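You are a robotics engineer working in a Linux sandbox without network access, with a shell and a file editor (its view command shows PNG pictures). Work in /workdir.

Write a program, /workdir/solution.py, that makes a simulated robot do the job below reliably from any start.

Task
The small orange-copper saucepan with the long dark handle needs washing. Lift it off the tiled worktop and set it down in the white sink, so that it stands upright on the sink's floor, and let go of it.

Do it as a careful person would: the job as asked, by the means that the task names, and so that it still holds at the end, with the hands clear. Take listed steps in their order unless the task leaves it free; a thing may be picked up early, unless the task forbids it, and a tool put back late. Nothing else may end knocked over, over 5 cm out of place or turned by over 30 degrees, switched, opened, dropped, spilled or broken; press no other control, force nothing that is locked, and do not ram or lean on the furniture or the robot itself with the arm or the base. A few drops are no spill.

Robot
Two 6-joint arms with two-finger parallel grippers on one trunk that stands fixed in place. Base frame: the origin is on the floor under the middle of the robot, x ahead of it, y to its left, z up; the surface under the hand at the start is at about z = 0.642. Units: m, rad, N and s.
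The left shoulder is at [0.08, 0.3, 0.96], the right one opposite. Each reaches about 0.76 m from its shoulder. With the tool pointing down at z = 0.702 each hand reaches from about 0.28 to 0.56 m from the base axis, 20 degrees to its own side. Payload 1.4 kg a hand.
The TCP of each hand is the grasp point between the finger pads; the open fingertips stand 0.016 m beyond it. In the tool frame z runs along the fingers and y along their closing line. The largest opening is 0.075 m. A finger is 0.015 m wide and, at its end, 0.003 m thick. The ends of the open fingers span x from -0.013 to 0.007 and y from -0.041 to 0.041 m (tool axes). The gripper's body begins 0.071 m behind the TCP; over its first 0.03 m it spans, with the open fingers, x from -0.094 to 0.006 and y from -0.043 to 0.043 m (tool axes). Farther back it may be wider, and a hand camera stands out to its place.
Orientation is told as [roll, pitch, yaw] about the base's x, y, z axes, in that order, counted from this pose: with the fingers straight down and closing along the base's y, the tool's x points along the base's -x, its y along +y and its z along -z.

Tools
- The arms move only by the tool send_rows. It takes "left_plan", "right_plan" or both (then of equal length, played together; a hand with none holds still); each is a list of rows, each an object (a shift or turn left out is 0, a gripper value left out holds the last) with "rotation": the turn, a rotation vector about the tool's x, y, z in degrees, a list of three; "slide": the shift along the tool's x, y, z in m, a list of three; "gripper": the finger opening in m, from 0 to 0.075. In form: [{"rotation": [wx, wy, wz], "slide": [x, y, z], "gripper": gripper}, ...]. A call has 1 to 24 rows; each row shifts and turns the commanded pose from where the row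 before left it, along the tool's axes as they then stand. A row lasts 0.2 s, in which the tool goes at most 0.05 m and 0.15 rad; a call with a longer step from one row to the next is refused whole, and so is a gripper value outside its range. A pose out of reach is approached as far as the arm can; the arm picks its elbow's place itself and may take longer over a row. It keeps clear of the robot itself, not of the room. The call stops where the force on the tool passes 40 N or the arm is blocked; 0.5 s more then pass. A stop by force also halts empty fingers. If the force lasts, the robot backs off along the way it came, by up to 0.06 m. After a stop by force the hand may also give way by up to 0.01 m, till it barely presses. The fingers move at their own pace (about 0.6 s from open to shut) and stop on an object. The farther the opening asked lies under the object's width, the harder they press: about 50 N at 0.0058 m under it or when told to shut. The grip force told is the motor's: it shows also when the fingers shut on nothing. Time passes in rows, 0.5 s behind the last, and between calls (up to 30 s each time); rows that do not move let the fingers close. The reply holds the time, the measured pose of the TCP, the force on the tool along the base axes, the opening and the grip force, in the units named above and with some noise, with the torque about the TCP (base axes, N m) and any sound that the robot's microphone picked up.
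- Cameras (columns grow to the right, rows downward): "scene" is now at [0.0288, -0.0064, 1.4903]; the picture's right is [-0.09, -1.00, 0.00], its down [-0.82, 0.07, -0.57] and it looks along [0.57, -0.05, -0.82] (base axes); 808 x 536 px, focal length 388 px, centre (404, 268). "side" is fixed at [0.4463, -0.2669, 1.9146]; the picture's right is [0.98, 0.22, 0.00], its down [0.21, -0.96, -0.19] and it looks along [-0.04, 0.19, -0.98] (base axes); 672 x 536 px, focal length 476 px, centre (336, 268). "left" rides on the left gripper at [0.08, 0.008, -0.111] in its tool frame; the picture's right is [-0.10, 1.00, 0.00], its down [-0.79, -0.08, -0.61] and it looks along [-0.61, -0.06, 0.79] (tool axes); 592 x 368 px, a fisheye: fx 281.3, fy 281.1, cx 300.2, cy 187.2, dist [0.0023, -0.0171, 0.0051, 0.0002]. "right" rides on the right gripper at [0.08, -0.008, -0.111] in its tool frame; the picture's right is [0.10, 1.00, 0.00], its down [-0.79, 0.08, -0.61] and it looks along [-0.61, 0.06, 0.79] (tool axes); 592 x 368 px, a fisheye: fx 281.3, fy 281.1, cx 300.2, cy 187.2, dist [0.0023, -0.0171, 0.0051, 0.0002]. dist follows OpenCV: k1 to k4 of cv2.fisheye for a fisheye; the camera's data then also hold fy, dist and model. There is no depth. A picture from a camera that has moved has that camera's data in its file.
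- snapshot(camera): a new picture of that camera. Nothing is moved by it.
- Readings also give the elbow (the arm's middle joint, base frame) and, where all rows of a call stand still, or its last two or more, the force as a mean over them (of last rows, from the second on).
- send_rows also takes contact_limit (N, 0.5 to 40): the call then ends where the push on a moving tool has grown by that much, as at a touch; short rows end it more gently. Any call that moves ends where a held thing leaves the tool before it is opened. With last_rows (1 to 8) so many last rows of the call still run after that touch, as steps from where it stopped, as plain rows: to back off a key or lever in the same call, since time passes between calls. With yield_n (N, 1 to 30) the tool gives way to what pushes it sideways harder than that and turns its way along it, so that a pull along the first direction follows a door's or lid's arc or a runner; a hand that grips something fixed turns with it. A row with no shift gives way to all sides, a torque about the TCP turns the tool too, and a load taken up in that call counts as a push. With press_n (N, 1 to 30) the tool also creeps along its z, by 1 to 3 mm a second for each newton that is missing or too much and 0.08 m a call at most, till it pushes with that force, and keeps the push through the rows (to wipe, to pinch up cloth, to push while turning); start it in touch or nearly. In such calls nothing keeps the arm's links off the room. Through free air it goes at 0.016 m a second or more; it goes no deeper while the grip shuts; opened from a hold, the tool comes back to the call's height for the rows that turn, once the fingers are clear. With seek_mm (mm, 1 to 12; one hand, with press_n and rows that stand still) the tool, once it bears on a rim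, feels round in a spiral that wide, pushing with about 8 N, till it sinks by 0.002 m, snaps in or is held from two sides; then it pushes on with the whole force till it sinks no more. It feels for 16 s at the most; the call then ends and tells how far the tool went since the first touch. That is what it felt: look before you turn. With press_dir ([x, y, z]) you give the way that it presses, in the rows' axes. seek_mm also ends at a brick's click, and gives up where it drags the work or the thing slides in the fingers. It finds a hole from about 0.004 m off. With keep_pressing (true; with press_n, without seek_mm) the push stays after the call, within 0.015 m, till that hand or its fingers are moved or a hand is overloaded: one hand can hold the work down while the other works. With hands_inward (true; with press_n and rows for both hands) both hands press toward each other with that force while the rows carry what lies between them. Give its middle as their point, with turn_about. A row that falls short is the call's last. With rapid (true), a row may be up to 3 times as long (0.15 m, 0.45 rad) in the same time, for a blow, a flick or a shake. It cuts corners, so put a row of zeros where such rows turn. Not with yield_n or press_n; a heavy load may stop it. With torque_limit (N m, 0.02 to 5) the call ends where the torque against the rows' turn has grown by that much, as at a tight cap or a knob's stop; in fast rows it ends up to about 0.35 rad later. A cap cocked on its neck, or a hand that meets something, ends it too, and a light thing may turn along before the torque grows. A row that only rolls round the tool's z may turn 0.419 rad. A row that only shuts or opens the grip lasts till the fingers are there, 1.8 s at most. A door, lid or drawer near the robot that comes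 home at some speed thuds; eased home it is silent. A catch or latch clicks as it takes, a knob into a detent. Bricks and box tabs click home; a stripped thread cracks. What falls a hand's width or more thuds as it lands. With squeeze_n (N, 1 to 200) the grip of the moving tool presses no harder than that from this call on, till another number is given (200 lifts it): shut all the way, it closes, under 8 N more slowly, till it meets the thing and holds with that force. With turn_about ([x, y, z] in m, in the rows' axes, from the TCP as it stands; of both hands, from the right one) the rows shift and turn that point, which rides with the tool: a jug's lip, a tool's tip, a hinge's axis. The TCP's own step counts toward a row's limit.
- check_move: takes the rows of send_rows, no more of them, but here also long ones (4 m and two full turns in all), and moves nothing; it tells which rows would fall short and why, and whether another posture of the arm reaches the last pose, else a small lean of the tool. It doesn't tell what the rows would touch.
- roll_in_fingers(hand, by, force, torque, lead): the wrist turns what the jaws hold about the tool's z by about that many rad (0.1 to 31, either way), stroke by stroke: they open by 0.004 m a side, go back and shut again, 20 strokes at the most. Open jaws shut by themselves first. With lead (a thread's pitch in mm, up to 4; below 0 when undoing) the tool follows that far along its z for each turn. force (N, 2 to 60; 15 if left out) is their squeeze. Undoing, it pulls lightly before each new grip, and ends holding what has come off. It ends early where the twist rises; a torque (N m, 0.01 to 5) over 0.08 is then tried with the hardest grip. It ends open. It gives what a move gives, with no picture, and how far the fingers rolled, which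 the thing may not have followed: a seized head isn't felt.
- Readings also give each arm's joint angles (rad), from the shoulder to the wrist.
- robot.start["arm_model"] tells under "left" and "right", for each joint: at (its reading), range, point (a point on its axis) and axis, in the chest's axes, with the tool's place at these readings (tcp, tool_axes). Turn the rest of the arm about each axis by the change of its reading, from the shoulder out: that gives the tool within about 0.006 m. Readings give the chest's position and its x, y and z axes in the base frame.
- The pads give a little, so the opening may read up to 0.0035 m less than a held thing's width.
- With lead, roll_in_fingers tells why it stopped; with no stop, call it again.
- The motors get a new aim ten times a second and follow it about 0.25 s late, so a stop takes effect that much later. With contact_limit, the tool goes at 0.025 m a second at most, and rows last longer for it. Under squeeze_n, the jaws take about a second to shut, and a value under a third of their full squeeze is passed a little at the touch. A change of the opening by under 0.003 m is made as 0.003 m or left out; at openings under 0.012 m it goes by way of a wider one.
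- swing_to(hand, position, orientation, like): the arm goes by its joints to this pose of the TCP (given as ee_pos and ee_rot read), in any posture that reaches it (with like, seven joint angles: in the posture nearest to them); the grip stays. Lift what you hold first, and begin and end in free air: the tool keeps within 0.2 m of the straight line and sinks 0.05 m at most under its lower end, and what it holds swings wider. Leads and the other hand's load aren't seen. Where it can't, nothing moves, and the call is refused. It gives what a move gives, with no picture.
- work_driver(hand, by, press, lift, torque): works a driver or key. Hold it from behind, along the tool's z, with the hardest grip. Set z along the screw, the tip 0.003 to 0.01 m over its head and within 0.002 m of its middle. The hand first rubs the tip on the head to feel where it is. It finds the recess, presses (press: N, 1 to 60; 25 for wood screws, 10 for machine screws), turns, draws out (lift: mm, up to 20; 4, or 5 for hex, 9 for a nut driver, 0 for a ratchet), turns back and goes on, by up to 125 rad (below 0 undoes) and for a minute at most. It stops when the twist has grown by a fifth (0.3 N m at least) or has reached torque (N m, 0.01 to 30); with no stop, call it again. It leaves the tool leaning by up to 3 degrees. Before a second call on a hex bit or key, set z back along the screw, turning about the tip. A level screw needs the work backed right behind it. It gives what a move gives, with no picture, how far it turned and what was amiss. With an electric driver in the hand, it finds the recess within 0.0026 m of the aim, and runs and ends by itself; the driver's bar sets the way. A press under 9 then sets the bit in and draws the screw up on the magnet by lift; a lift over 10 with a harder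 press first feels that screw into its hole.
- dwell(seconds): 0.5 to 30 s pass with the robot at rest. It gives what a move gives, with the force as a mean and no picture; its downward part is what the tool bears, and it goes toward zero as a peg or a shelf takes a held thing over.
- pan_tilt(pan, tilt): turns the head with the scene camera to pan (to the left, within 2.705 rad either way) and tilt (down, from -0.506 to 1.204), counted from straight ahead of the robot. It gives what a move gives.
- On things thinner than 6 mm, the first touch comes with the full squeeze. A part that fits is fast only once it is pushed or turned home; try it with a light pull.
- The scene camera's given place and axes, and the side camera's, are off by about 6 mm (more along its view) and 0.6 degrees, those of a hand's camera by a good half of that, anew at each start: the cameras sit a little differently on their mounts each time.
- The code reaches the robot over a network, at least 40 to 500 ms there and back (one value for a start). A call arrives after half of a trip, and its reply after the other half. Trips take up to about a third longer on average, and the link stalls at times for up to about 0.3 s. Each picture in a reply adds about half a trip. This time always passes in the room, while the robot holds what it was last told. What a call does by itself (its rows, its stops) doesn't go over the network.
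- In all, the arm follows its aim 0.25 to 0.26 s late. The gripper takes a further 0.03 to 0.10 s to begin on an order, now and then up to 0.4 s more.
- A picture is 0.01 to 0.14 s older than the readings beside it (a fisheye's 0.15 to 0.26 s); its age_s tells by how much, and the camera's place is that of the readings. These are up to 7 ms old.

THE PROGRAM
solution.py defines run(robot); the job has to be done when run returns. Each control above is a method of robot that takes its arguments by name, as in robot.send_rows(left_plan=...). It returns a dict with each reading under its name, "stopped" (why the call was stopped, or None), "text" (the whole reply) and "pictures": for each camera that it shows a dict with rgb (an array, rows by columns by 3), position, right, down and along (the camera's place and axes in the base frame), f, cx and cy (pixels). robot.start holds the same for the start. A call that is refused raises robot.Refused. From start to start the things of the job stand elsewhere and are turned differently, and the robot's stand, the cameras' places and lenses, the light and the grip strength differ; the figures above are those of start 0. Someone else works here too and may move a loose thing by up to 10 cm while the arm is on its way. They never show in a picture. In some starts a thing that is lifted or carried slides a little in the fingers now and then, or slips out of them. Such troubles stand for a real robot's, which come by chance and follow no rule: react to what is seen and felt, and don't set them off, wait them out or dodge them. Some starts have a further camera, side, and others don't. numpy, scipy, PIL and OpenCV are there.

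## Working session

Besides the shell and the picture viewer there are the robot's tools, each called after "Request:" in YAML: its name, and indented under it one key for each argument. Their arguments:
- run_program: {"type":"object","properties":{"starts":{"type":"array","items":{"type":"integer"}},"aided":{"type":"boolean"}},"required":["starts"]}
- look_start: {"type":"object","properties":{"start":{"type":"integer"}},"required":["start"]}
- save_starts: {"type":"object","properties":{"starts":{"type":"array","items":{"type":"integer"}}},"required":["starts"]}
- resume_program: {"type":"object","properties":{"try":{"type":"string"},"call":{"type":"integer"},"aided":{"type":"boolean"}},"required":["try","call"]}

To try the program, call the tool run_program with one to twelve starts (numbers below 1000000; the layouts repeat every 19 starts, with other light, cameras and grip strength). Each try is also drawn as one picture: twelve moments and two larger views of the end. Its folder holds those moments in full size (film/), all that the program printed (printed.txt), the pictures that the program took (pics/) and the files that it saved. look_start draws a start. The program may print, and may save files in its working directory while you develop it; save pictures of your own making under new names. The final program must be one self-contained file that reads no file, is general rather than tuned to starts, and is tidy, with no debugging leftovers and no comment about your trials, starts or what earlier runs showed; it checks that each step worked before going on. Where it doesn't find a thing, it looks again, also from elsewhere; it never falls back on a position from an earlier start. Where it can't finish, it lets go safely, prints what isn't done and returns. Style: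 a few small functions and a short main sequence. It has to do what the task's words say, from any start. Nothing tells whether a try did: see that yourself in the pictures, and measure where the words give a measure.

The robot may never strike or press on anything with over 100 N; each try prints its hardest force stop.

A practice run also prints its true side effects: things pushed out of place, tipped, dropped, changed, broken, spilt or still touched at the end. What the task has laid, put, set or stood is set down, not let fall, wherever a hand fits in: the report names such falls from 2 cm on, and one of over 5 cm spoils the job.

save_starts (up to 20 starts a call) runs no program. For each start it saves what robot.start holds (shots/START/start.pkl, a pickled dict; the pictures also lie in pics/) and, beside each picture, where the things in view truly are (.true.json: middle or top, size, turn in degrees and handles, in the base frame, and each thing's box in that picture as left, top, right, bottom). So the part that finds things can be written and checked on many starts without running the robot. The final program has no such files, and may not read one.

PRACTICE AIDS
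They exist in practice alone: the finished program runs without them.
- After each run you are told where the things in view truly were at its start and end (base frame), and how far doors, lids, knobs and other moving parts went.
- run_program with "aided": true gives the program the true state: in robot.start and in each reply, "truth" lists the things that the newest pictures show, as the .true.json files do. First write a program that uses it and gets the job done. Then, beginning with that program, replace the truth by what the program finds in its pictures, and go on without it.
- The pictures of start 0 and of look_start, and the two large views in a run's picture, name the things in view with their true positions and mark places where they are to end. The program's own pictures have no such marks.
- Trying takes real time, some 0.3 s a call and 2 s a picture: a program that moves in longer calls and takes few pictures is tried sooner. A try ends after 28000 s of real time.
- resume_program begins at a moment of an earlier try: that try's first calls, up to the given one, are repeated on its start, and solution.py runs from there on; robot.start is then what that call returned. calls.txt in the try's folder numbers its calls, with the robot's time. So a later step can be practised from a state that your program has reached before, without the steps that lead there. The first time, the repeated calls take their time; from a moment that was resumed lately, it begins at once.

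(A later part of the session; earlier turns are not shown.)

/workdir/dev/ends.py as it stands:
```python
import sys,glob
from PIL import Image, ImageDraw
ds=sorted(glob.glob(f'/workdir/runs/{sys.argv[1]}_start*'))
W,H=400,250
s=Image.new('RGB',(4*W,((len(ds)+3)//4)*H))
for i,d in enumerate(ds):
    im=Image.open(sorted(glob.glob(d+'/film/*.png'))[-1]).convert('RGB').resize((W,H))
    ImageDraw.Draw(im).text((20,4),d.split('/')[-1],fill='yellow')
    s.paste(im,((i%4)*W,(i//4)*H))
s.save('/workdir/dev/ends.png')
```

Request:
run_program:
  starts: [600,601,602,603,604,605,606,607,608,609,610,611]

```text
start 600: the program ran to its end; ended at 185 s after 91 calls; force stops 0; side effects: none; picture: runs/054_start600/film.png
truly, at the start (base frame, m): small copper saucepan middle [0.447, 0.133, 0.915], turned -177.0 degrees; kitchen sink inside top [0.568, -0.4, 0.642], turned -90.0 degrees; toaster browning dial middle [0.592, 0.32, 0.898], turned to 100.0 degrees (shut 0.0, open 250.0); odds and ends drawer middle [0.523, 0.289, 0.68], slid to 0.0 (shut 0.0, open 0.328); toaster lever middle [0.701, 0.35, 0.986], slid to -0.0 (shut 0.0, open 0.076); toaster middle [0.732, 0.35, 0.955], turned -90.0 degrees; kettle switch middle [0.623, 0.663, 0.898], turned to 0.0 degrees (shut 0.0, open 14.0)
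truly, at the end (base frame, m): small copper saucepan middle [0.611, -0.361, 0.697], turned -92.0 degrees; kitchen sink inside top [0.568, -0.4, 0.642], turned -90.0 degrees
truly, parts that move: toaster browning dial turns from 0 (shut) to 250 (open) degrees: 100 at the start, 100 to 100 on the way, 100 at the end; odds and ends drawer slides from 0 (shut) to 328 (open) mm: 0 at the start, 0 to 0 on the way, 0 at the end; toaster lever slides from 0 (shut) to 76 (open) mm: -0 at the start, -0 to -0 on the way, -0 at the end; kettle switch turns from 0 (shut) to 14 (open) degrees: 0 at the start, 0 to 0 on the way, 0 at the end; second tap spout turns from 0 (shut) to 60 (open) degrees: 0 at the start, 0 to 0 on the way, 0 at the end; second hot tap turns from 0 (shut) to 85 (open) degrees: 0 at the start, 0 to 0 on the way, 0 at the end; toaster cancel button slides from 0 (shut) to 2 (open) mm: -0 at the start, -0 to -0 on the way, -0 at the end; sink cupboard left door turns from 0 (shut) to 100 (open) degrees: 0 at the start, 0 to 0 on the way, 0 at the end
The saucepan stands upright in the sink.

start 601: the program ran to its end; ended at 139 s after 73 calls; force stops 0; side effects: none; picture: runs/054_start601/film.png
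truly, at the start (base frame, m): small copper saucepan middle [0.445, 0.165, 0.915], turned -149.0 degrees; kitchen sink inside top [0.568, -0.3, 0.642], turned -90.0 degrees; toaster browning dial middle [0.592, 0.42, 0.898], turned to 100.0 degrees (shut 0.0, open 250.0); odds and ends drawer middle [0.523, 0.389, 0.68], slid to 0.0 (shut 0.0, open 0.328); toaster cancel button middle [0.595, 0.48, 0.898], slid to -0.0 (shut 0.0, open 0.002); toaster lever middle [0.701, 0.45, 0.986], slid to -0.0 (shut 0.0, open 0.076); second tap spout middle [0.767, -0.3, 1.142], turned to 0.0 degrees (shut 0.0, open 60.0)
truly, at the end (base frame, m): small copper saucepan middle [0.611, -0.207, 0.697], turned -95.0 degrees; kitchen sink inside top [0.568, -0.3, 0.642], turned -90.0 degrees
truly, parts that move: toaster browning dial turns from 0 (shut) to 250 (open) degrees: 100 at the start, 100 to 100 on the way, 100 at the end; odds and ends drawer slides from 0 (shut) to 328 (open) mm: 0 at the start, 0 to 0 on the way, 0 at the end; toaster cancel button slides from 0 (shut) to 2 (open) mm: -0 at the start, -0 to -0 on the way, -0 at the end; toaster lever slides from 0 (shut) to 76 (open) mm: -0 at the start, -0 to -0 on the way, -0 at the end; second tap spout turns from 0 (shut) to 60 (open) degrees: 0 at the start, 0 to 0 on the way, 0 at the end; sink cupboard left door turns from 0 (shut) to 100 (open) degrees: 0 at the start, 0 to 0 on the way, 0 at the end; second hot tap turns from 0 (shut) to 85 (open) degrees: 0 at the start, 0 to 0 on the way, 0 at the end; second cold tap turns from 0 (shut) to 85 (open) degrees: 0 at the start, 0 to 0 on the way, 0 at the end
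Starting afresh: the pan is not where it was.
The saucepan stands upright in the sink.

start 602: the program ran to its end; ended at 128 s after 64 calls; force stops 0; side effects: none; picture: runs/054_start602/film.png
truly, at the start (base frame, m): small copper saucepan middle [0.505, 0.167, 0.915], turned -121.0 degrees; kitchen sink inside top [0.568, -0.3, 0.642], turned -90.0 degrees; toaster browning dial middle [0.592, 0.42, 0.898], turned to 100.0 degrees (shut 0.0, open 250.0); odds and ends drawer middle [0.523, 0.389, 0.68], slid to 0.0 (shut 0.0, open 0.328); toaster cancel button middle [0.595, 0.48, 0.898], slid to -0.0 (shut 0.0, open 0.002); toaster lever middle [0.701, 0.45, 0.986], slid to -0.0 (shut 0.0, open 0.076)
truly, at the end (base frame, m): small copper saucepan middle [0.616, -0.257, 0.697], turned -85.0 degrees; kitchen sink inside top [0.568, -0.3, 0.642], turned -90.0 degrees
truly, parts that move: toaster browning dial turns from 0 (shut) to 250 (open) degrees: 100 at the start, 100 to 100 on the way, 100 at the end; odds and ends drawer slides from 0 (shut) to 328 (open) mm: 0 at the start, 0 to 0 on the way, 0 at the end; toaster cancel button slides from 0 (shut) to 2 (open) mm: -0 at the start, -0 to -0 on the way, -0 at the end; toaster lever slides from 0 (shut) to 76 (open) mm: -0 at the start, -0 to -0 on the way, -0 at the end; second tap spout turns from 0 (shut) to 60 (open) degrees: 0 at the start, 0 to 0 on the way, 0 at the end; second hot tap turns from 0 (shut) to 85 (open) degrees: 0 at the start, 0 to 0 on the way, 0 at the end; sink cupboard left door turns from 0 (shut) to 100 (open) degrees: 0 at the start, 0 to 0 on the way, 0 at the end; second cold tap turns from 0 (shut) to 85 (open) degrees: 0 at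 the start, 0 to 0 on the way, 0 at the end
The saucepan stands upright in the sink.

start 603: the program ran to its end; ended at 230 s after 122 calls; force stops 0; side effects: none; picture: runs/054_start603/film.png
truly, at the start (base frame, m): small copper saucepan middle [0.448, 0.374, 0.915], turned 150.0 degrees; kitchen sink inside top [0.568, -0.25, 0.642], turned -90.0 degrees; toaster browning dial middle [0.592, 0.47, 0.898], turned to 100.0 degrees (shut 0.0, open 250.0); odds and ends drawer middle [0.523, 0.439, 0.68], slid to 0.0 (shut 0.0, open 0.328); kettle switch middle [0.623, 0.813, 0.898], turned to 0.0 degrees (shut 0.0, open 14.0); toaster lever middle [0.701, 0.5, 0.986], slid to -0.0 (shut 0.0, open 0.076)
truly, at the end (base frame, m): small copper saucepan middle [0.59, -0.297, 0.697], turned -104.0 degrees; kitchen sink inside top [0.568, -0.25, 0.642], turned -90.0 degrees
truly, parts that move: toaster browning dial turns from 0 (shut) to 250 (open) degrees: 100 at the start, 100 to 100 on the way, 100 at the end; odds and ends drawer slides from 0 (shut) to 328 (open) mm: 0 at the start, 0 to 0 on the way, 0 at the end; kettle switch turns from 0 (shut) to 14 (open) degrees: 0 at the start, 0 to 0 on the way, 0 at the end; toaster lever slides from 0 (shut) to 76 (open) mm: -0 at the start, -0 to -0 on the way, -0 at the end; second tap spout turns from 0 (shut) to 60 (open) degrees: 0 at the start, 0 to 0 on the way, 0 at the end; second cold tap turns from 0 (shut) to 85 (open) degrees: 0 at the start, 0 to 0 on the way, 0 at the end; toaster cancel button slides from 0 (shut) to 2 (open) mm: -0 at the start, -0 to -0 on the way, -0 at the end; second hot tap turns from 0 (shut) to 85 (open) degrees: 0 at the start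, 0 to 0 on the way, 0 at the end
Starting afresh: the right arm fell short.
The saucepan stands upright in the sink.

start 604: the program ran to its end; ended at 137 s after 65 calls; force stops 0; side effects: none; picture: runs/054_start604/film.png
truly, at the start (base frame, m): small copper saucepan middle [0.451, 0.278, 0.915], turned -156.0 degrees; kitchen sink inside top [0.568, -0.3, 0.642], turned -90.0 degrees; toaster browning dial middle [0.592, 0.42, 0.898], turned to 100.0 degrees (shut 0.0, open 250.0); odds and ends drawer middle [0.523, 0.389, 0.68], slid to 0.0 (shut 0.0, open 0.328); toaster lever middle [0.701, 0.45, 0.986], slid to -0.0 (shut 0.0, open 0.076); toaster middle [0.732, 0.45, 0.955], turned -90.0 degrees; kettle switch middle [0.623, 0.763, 0.898], turned to 0.0 degrees (shut 0.0, open 14.0)
truly, at the end (base frame, m): small copper saucepan middle [0.606, -0.22, 0.697], turned -90.0 degrees; kitchen sink inside top [0.568, -0.3, 0.642], turned -90.0 degrees
truly, parts that move: toaster browning dial turns from 0 (shut) to 250 (open) degrees: 100 at the start, 100 to 100 on the way, 100 at the end; odds and ends drawer slides from 0 (shut) to 328 (open) mm: 0 at the start, 0 to 0 on the way, 0 at the end; toaster lever slides from 0 (shut) to 76 (open) mm: -0 at the start, -0 to -0 on the way, -0 at the end; kettle switch turns from 0 (shut) to 14 (open) degrees: 0 at the start, 0 to 0 on the way, 0 at the end; second tap spout turns from 0 (shut) to 60 (open) degrees: 0 at the start, 0 to 0 on the way, 0 at the end; toaster cancel button slides from 0 (shut) to 2 (open) mm: -0 at the start, -0 to -0 on the way, -0 at the end; sink cupboard left door turns from 0 (shut) to 100 (open) degrees: 0 at the start, 0 to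 0 on the way, 0 at the end; second hot tap turns from 0 (shut) to 85 (open) degrees: 0 at the start, 0 to 0 on the way, 0 at the end
The saucepan stands upright in the sink.

start 605: the program ran to its end; ended at 133 s after 67 calls; force stops 0; side effects: none; picture: runs/054_start605/film.png
truly, at the start (base frame, m): small copper saucepan middle [0.546, 0.284, 0.915], turned -124.0 degrees; kitchen sink inside top [0.518, -0.2, 0.642], turned -90.0 degrees; toaster browning dial middle [0.542, 0.52, 0.898], turned to 100.0 degrees (shut 0.0, open 250.0); odds and ends drawer middle [0.473, 0.489, 0.68], slid to 0.0 (shut 0.0, open 0.328); toaster lever middle [0.651, 0.55, 0.986], slid to -0.0 (shut 0.0, open 0.076); second cold tap middle [0.795, -0.29, 0.976], turned to 0.0 degrees (shut 0.0, open 85.0); toaster middle [0.682, 0.55, 0.955], turned -90.0 degrees; kettle switch middle [0.573, 0.863, 0.898], turned to 0.0 degrees (shut 0.0, open 14.0); second tap spout middle [0.717, -0.2, 1.142], turned to 0.0 degrees (shut 0.0, open 60.0)
truly, at the end (base frame, m): small copper saucepan middle [0.531, -0.235, 0.697], turned -104.0 degrees; kitchen sink inside top [0.518, -0.2, 0.642], turned -90.0 degrees; toaster browning dial middle [0.542, 0.52, 0.898], turned to 100.0 degrees (shut 0.0, open 250.0)
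truly, parts that move: toaster browning dial turns from 0 (shut) to 250 (open) degrees: 100 at the start, 100 to 100 on the way, 100 at the end; odds and ends drawer slides from 0 (shut) to 328 (open) mm: 0 at the start, 0 to 0 on the way, 0 at the end; toaster lever slides from 0 (shut) to 76 (open) mm: -0 at the start, -0 to -0 on the way, -0 at the end; second cold tap turns from 0 (shut) to 85 (open) degrees: 0 at the start, 0 to 0 on the way, 0 at the end; kettle switch turns from 0 (shut) to 14 (open) degrees: 0 at the start, 0 to 0 on the way, 0 at the end; second tap spout turns from 0 (shut) to 60 (open) degrees: 0 at the start, 0 to 0 on the way, 0 at the end; second hot tap turns from 0 (shut) to 85 (open) degrees: 0 at the start, 0 to 0 on the way, 0 at the end; sink cupboard left door turns from 0 (shut) to 100 (open) degrees: 0 at the start, 0 to 0 on the way, 0 at the end
The saucepan stands upright in the sink.

start 606: the program ran to its end; ended at 195 s after 91 calls; force stops 0; side effects: none; picture: runs/054_start606/film.png
truly, at the start (base frame, m): small copper saucepan middle [0.49, 0.26, 0.915], turned 171.0 degrees; kitchen sink inside top [0.518, -0.3, 0.642], turned -90.0 degrees; toaster browning dial middle [0.542, 0.42, 0.898], turned to 100.0 degrees (shut 0.0, open 250.0); odds and ends drawer middle [0.473, 0.389, 0.68], slid to 0.0 (shut 0.0, open 0.328); toaster lever middle [0.651, 0.45, 0.986], slid to -0.0 (shut 0.0, open 0.076); toaster middle [0.682, 0.45, 0.955], turned -90.0 degrees; kettle switch middle [0.573, 0.763, 0.898], turned to 0.0 degrees (shut 0.0, open 14.0); second tap spout middle [0.717, -0.3, 1.142], turned to 0.0 degrees (shut 0.0, open 60.0); second hot tap middle [0.795, -0.21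, 0.976], turned to 0.0 degrees (shut 0.0, open 85.0); second cold tap middle [0.795, -0.39, 0.976], turned to 0.0 degrees (shut 0.0, open 85.0); plug middle [0.792, -0.138, 0.885], turned -90.0 degrees
truly, at the end (base frame, m): small copper saucepan middle [0.521, -0.273, 0.697], turned -115.0 degrees; kitchen sink inside top [0.518, -0.3, 0.642], turned -90.0 degrees; toaster cancel button middle [0.545, 0.48, 0.898], slid to -0.0 (shut 0.0, open 0.002); toaster browning dial middle [0.542, 0.42, 0.898], turned to 100.0 degrees (shut 0.0, open 250.0)
truly, parts that move: toaster browning dial turns from 0 (shut) to 250 (open) degrees: 100 at the start, 100 to 100 on the way, 100 at the end; odds and ends drawer slides from 0 (shut) to 328 (open) mm: 0 at the start, 0 to 0 on the way, 0 at the end; toaster lever slides from 0 (shut) to 76 (open) mm: -0 at the start, -0 to -0 on the way, -0 at the end; kettle switch turns from 0 (shut) to 14 (open) degrees: 0 at the start, 0 to 0 on the way, 0 at the end; second tap spout turns from 0 (shut) to 60 (open) degrees: 0 at the start, 0 to 0 on the way, 0 at the end; second hot tap turns from 0 (shut) to 85 (open) degrees: 0 at the start, 0 to 0 on the way, 0 at the end; second cold tap turns from 0 (shut) to 85 (open) degrees: 0 at the start, 0 to 0 on the way, 0 at the end; toaster cancel button slides from 0 (shut) to 2 (open) mm: -0 at the start, -0 to -0 on the way, -0 at the end
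The saucepan stands upright in the sink.

start 607: the program ran to its end; ended at 241 s after 109 calls; force stops 0; side effects: none; picture: runs/054_start607/film.png
truly, at the start (base frame, m): small copper saucepan middle [0.496, 0.169, 0.915], turned -147.0 degrees; kitchen sink inside top [0.518, -0.3, 0.642], turned -90.0 degrees; toaster browning dial middle [0.542, 0.42, 0.898], turned to 100.0 degrees (shut 0.0, open 250.0); toaster cancel button middle [0.545, 0.48, 0.898], slid to -0.0 (shut 0.0, open 0.002); odds and ends drawer middle [0.473, 0.389, 0.68], slid to 0.0 (shut 0.0, open 0.328); toaster lever middle [0.651, 0.45, 0.986], slid to -0.0 (shut 0.0, open 0.076); toaster middle [0.682, 0.45, 0.955], turned -90.0 degrees; second tap spout middle [0.717, -0.3, 1.142], turned to 0.0 degrees (shut 0.0, open 60.0); second cold tap middle [0.795, -0.39, 0.976], turned to 0.0 degrees (shut 0.0, open 85.0); second hot tap middle [0.795, -0.21, 0.976], turned to 0.0 degrees (shut 0.0, open 85.0); plug middle [0.792, -0.107, 0.885], turned -90.0 degrees
truly, at the end (base frame, m): small copper saucepan middle [0.548, -0.269, 0.697], turned -90.0 degrees; kitchen sink inside top [0.518, -0.3, 0.642], turned -90.0 degrees; toaster browning dial middle [0.542, 0.42, 0.898], turned to 100.0 degrees (shut 0.0, open 250.0)
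truly, parts that move: toaster browning dial turns from 0 (shut) to 250 (open) degrees: 100 at the start, 100 to 100 on the way, 100 at the end; toaster cancel button slides from 0 (shut) to 2 (open) mm: -0 at the start, -0 to -0 on the way, -0 at the end; odds and ends drawer slides from 0 (shut) to 328 (open) mm: 0 at the start, 0 to 0 on the way, 0 at the end; toaster lever slides from 0 (shut) to 76 (open) mm: -0 at the start, -0 to -0 on the way, -0 at the end; second tap spout turns from 0 (shut) to 60 (open) degrees: 0 at the start, 0 to 0 on the way, 0 at the end; second cold tap turns from 0 (shut) to 85 (open) degrees: 0 at the start, 0 to 0 on the way, 0 at the end; second hot tap turns from 0 (shut) to 85 (open) degrees: 0 at the start, 0 to 0 on the way, 0 at the end; kettle switch turns from 0 (shut) to 14 (open) degrees: 0 at the start, 0 to 0 on the way, 0 at the end
Starting afresh: the pan slid in the fingers.
Starting afresh: the pan slid in the fingers.
The saucepan stands upright in the sink.

start 608: the program ran to its end; ended at 144 s after 74 calls; force stops 0; side effects: none; picture: runs/054_start608/film.png
truly, at the start (base frame, m): small copper saucepan middle [0.424, 0.213, 0.915], turned -130.0 degrees; kitchen sink inside top [0.518, -0.25, 0.642], turned -90.0 degrees; toaster browning dial middle [0.542, 0.47, 0.898], turned to 100.0 degrees (shut 0.0, open 250.0); odds and ends drawer middle [0.473, 0.439, 0.68], slid to 0.0 (shut 0.0, open 0.328); toaster cancel button middle [0.545, 0.53, 0.898], slid to -0.0 (shut 0.0, open 0.002); second cold tap middle [0.795, -0.34, 0.976], turned to 0.0 degrees (shut 0.0, open 85.0); toaster lever middle [0.651, 0.5, 0.986], slid to -0.0 (shut 0.0, open 0.076); second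 tap spout middle [0.717, -0.25, 1.142], turned to 0.0 degrees (shut 0.0, open 60.0); toaster middle [0.682, 0.5, 0.955], turned -90.0 degrees; second hot tap middle [0.795, -0.16, 0.976], turned to 0.0 degrees (shut 0.0, open 85.0)
truly, at the end (base frame, m): small copper saucepan middle [0.565, -0.16, 0.697], turned -86.0 degrees; kitchen sink inside top [0.518, -0.25, 0.642], turned -90.0 degrees; toaster cancel button middle [0.545, 0.53, 0.898], slid to -0.0 (shut 0.0, open 0.002); toaster browning dial middle [0.542, 0.47, 0.898], turned to 100.0 degrees (shut 0.0, open 250.0)
truly, parts that move: toaster browning dial turns from 0 (shut) to 250 (open) degrees: 100 at the start, 100 to 100 on the way, 100 at the end; odds and ends drawer slides from 0 (shut) to 328 (open) mm: 0 at the start, 0 to 0 on the way, 0 at the end; toaster cancel button slides from 0 (shut) to 2 (open) mm: -0 at the start, -0 to -0 on the way, -0 at the end; second cold tap turns from 0 (shut) to 85 (open) degrees: 0 at the start, 0 to 0 on the way, 0 at the end; toaster lever slides from 0 (shut) to 76 (open) mm: -0 at the start, -0 to -0 on the way, -0 at the end; second tap spout turns from 0 (shut) to 60 (open) degrees: 0 at the start, 0 to 0 on the way, 0 at the end; second hot tap turns from 0 (shut) to 85 (open) degrees: 0 at the start, 0 to 0 on the way, 0 at the end; sink cupboard left door turns from 0 (shut) to 100 (open) degrees: 0 at the start, 0 to 0 on the way, 0 at the end
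Starting afresh: the pan is not where it was.
The saucepan stands upright in the sink.

start 609: the program ran to its end; ended at 200 s after 100 calls; force stops 0; side effects: none; picture: runs/054_start609/film.png
truly, at the start (base frame, m): small copper saucepan middle [0.452, 0.223, 0.915], turned 175.0 degrees; kitchen sink inside top [0.568, -0.3, 0.642], turned -90.0 degrees; toaster browning dial middle [0.592, 0.42, 0.898], turned to 100.0 degrees (shut 0.0, open 250.0); toaster cancel button middle [0.595, 0.48, 0.898], slid to -0.0 (shut 0.0, open 0.002); odds and ends drawer middle [0.523, 0.389, 0.68], slid to 0.0 (shut 0.0, open 0.328); toaster lever middle [0.701, 0.45, 0.986], slid to -0.0 (shut 0.0, open 0.076); toaster middle [0.732, 0.45, 0.955], turned -90.0 degrees; kettle switch middle [0.623, 0.763, 0.898], turned to 0.0 degrees (shut 0.0, open 14.0); second tap spout middle [0.767, -0.3, 1.142], turned to 0.0 degrees (shut 0.0, open 60.0)
truly, at the end (base frame, m): small copper saucepan middle [0.543, -0.228, 0.697], turned 104.0 degrees; kitchen sink inside top [0.568, -0.3, 0.642], turned -90.0 degrees
truly, parts that move: toaster browning dial turns from 0 (shut) to 250 (open) degrees: 100 at the start, 100 to 100 on the way, 100 at the end; toaster cancel button slides from 0 (shut) to 2 (open) mm: -0 at the start, -0 to -0 on the way, -0 at the end; odds and ends drawer slides from 0 (shut) to 328 (open) mm: 0 at the start, 0 to 0 on the way, 0 at the end; toaster lever slides from 0 (shut) to 76 (open) mm: -0 at the start, -0 to -0 on the way, -0 at the end; kettle switch turns from 0 (shut) to 14 (open) degrees: 0 at the start, 0 to 0 on the way, 0 at the end; second tap spout turns from 0 (shut) to 60 (open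) degrees: 0 at the start, 0 to 0 on the way, 0 at the end; second hot tap turns from 0 (shut) to 85 (open) degrees: 0 at the start, 0 to 0 on the way, 0 at the end; sink cupboard left door turns from 0 (shut) to 100 (open) degrees: 0 at the start, 0 to 0 on the way, 0 at the end
Starting afresh: the pan is not where it was.
The saucepan stands upright in the sink.

start 610: the program ran to its end; ended at 173 s after 74 calls; force stops 0; side effects: none; picture: runs/054_start610/film.png
truly, at the start (base frame, m): small copper saucepan middle [0.591, 0.215, 0.915], turned -120.0 degrees; kitchen sink inside top [0.568, -0.25, 0.642], turned -90.0 degrees; toaster browning dial middle [0.592, 0.47, 0.898], turned to 100.0 degrees (shut 0.0, open 250.0); odds and ends drawer middle [0.523, 0.439, 0.68], slid to 0.0 (shut 0.0, open 0.328); toaster cancel button middle [0.595, 0.53, 0.898], slid to -0.0 (shut 0.0, open 0.002); toaster lever middle [0.701, 0.5, 0.986], slid to -0.0 (shut 0.0, open 0.076); toaster middle [0.732, 0.5, 0.955], turned -90.0 degrees
truly, at the end (base frame, m): small copper saucepan middle [0.54, -0.336, 0.697], turned -122.0 degrees; kitchen sink inside top [0.568, -0.25, 0.642], turned -90.0 degrees
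truly, parts that move: toaster browning dial turns from 0 (shut) to 250 (open) degrees: 100 at the start, 100 to 100 on the way, 100 at the end; odds and ends drawer slides from 0 (shut) to 328 (open) mm: 0 at the start, 0 to 0 on the way, 0 at the end; toaster cancel button slides from 0 (shut) to 2 (open) mm: -0 at the start, -0 to -0 on the way, -0 at the end; toaster lever slides from 0 (shut) to 76 (open) mm: -0 at the start, -0 to -0 on the way, -0 at the end; second tap spout turns from 0 (shut) to 60 (open) degrees: 0 at the start, 0 to 0 on the way, 0 at the end; second cold tap turns from 0 (shut) to 85 (open) degrees: 0 at the start, 0 to 0 on the way, 0 at the end; second hot tap turns from 0 (shut) to 85 (open) degrees: 0 at the start, 0 to 0 on the way, 0 at the end
Starting afresh: the pan is not where it was.
The saucepan stands upright in the sink.

start 611: the program ran to its end; ended at 190 s after 87 calls; force stops 0; side effects: none; picture: runs/054_start611/film.png
truly, at the start (base frame, m): small copper saucepan middle [0.338, 0.217, 0.915], turned -92.0 degrees; kitchen sink inside top [0.518, -0.3, 0.642], turned -90.0 degrees; toaster browning dial middle [0.543, 0.42, 0.898], turned to 100.0 degrees (shut 0.0, open 250.0); toaster cancel button middle [0.546, 0.48, 0.898], slid to -0.0 (shut 0.0, open 0.002); odds and ends drawer middle [0.473, 0.389, 0.68], slid to 0.0 (shut 0.0, open 0.328); toaster middle [0.683, 0.45, 0.955], turned -90.0 degrees; toaster cord middle [0.867, 0.326, 0.879]; second tap spout middle [0.717, -0.3, 1.142], turned to 0.0 degrees (shut 0.0, open 60.0); second hot tap middle [0.795, -0.21, 0.976], turned to 0.0 degrees (shut 0.0, open 85.0); second cold tap middle [0.795, -0.39, 0.976],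 turned to 0.0 degrees (shut 0.0, open 85.0)
truly, at the end (base frame, m): small copper saucepan middle [0.51, -0.25, 0.697], turned -121.0 degrees; kitchen sink inside top [0.518, -0.3, 0.642], turned -90.0 degrees; toaster cancel button middle [0.546, 0.48, 0.898], slid to -0.0 (shut 0.0, open 0.002); toaster browning dial middle [0.543, 0.42, 0.898], turned to 100.0 degrees (shut 0.0, open 250.0)
truly, parts that move: toaster browning dial turns from 0 (shut) to 250 (open) degrees: 100 at the start, 100 to 100 on the way, 100 at the end; toaster cancel button slides from 0 (shut) to 2 (open) mm: -0 at the start, -0 to -0 on the way, -0 at the end; odds and ends drawer slides from 0 (shut) to 328 (open) mm: 0 at the start, 0 to 0 on the way, 0 at the end; second tap spout turns from 0 (shut) to 60 (open) degrees: 0 at the start, 0 to 0 on the way, 0 at the end; second hot tap turns from 0 (shut) to 85 (open) degrees: 0 at the start, 0 to 0 on the way, 0 at the end; second cold tap turns from 0 (shut) to 85 (open) degrees: 0 at the start, 0 to 0 on the way, 0 at the end; toaster lever slides from 0 (shut) to 76 (open) mm: -0 at the start, -0 to -0 on the way, -0 at the end; kettle switch turns from 0 (shut) to 14 (open) degrees: 0 at the start, 0 to 0 on the way, 0 at the end
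Starting afresh: the pan slid in the fingers.
The saucepan stands upright in the sink.
```

```bash
cd /workdir; cmp solution.py dev/final_v6.py && echo same; ls runs | tail -n 13 | tr '\n' ' '; python3 dev/ends.py 054
```

```text
same
053_start518 054_start600 054_start601 054_start602 054_start603 054_start604 054_start605 054_start606 054_start607 054_start608 054_start609 054_start610 054_start611 
```

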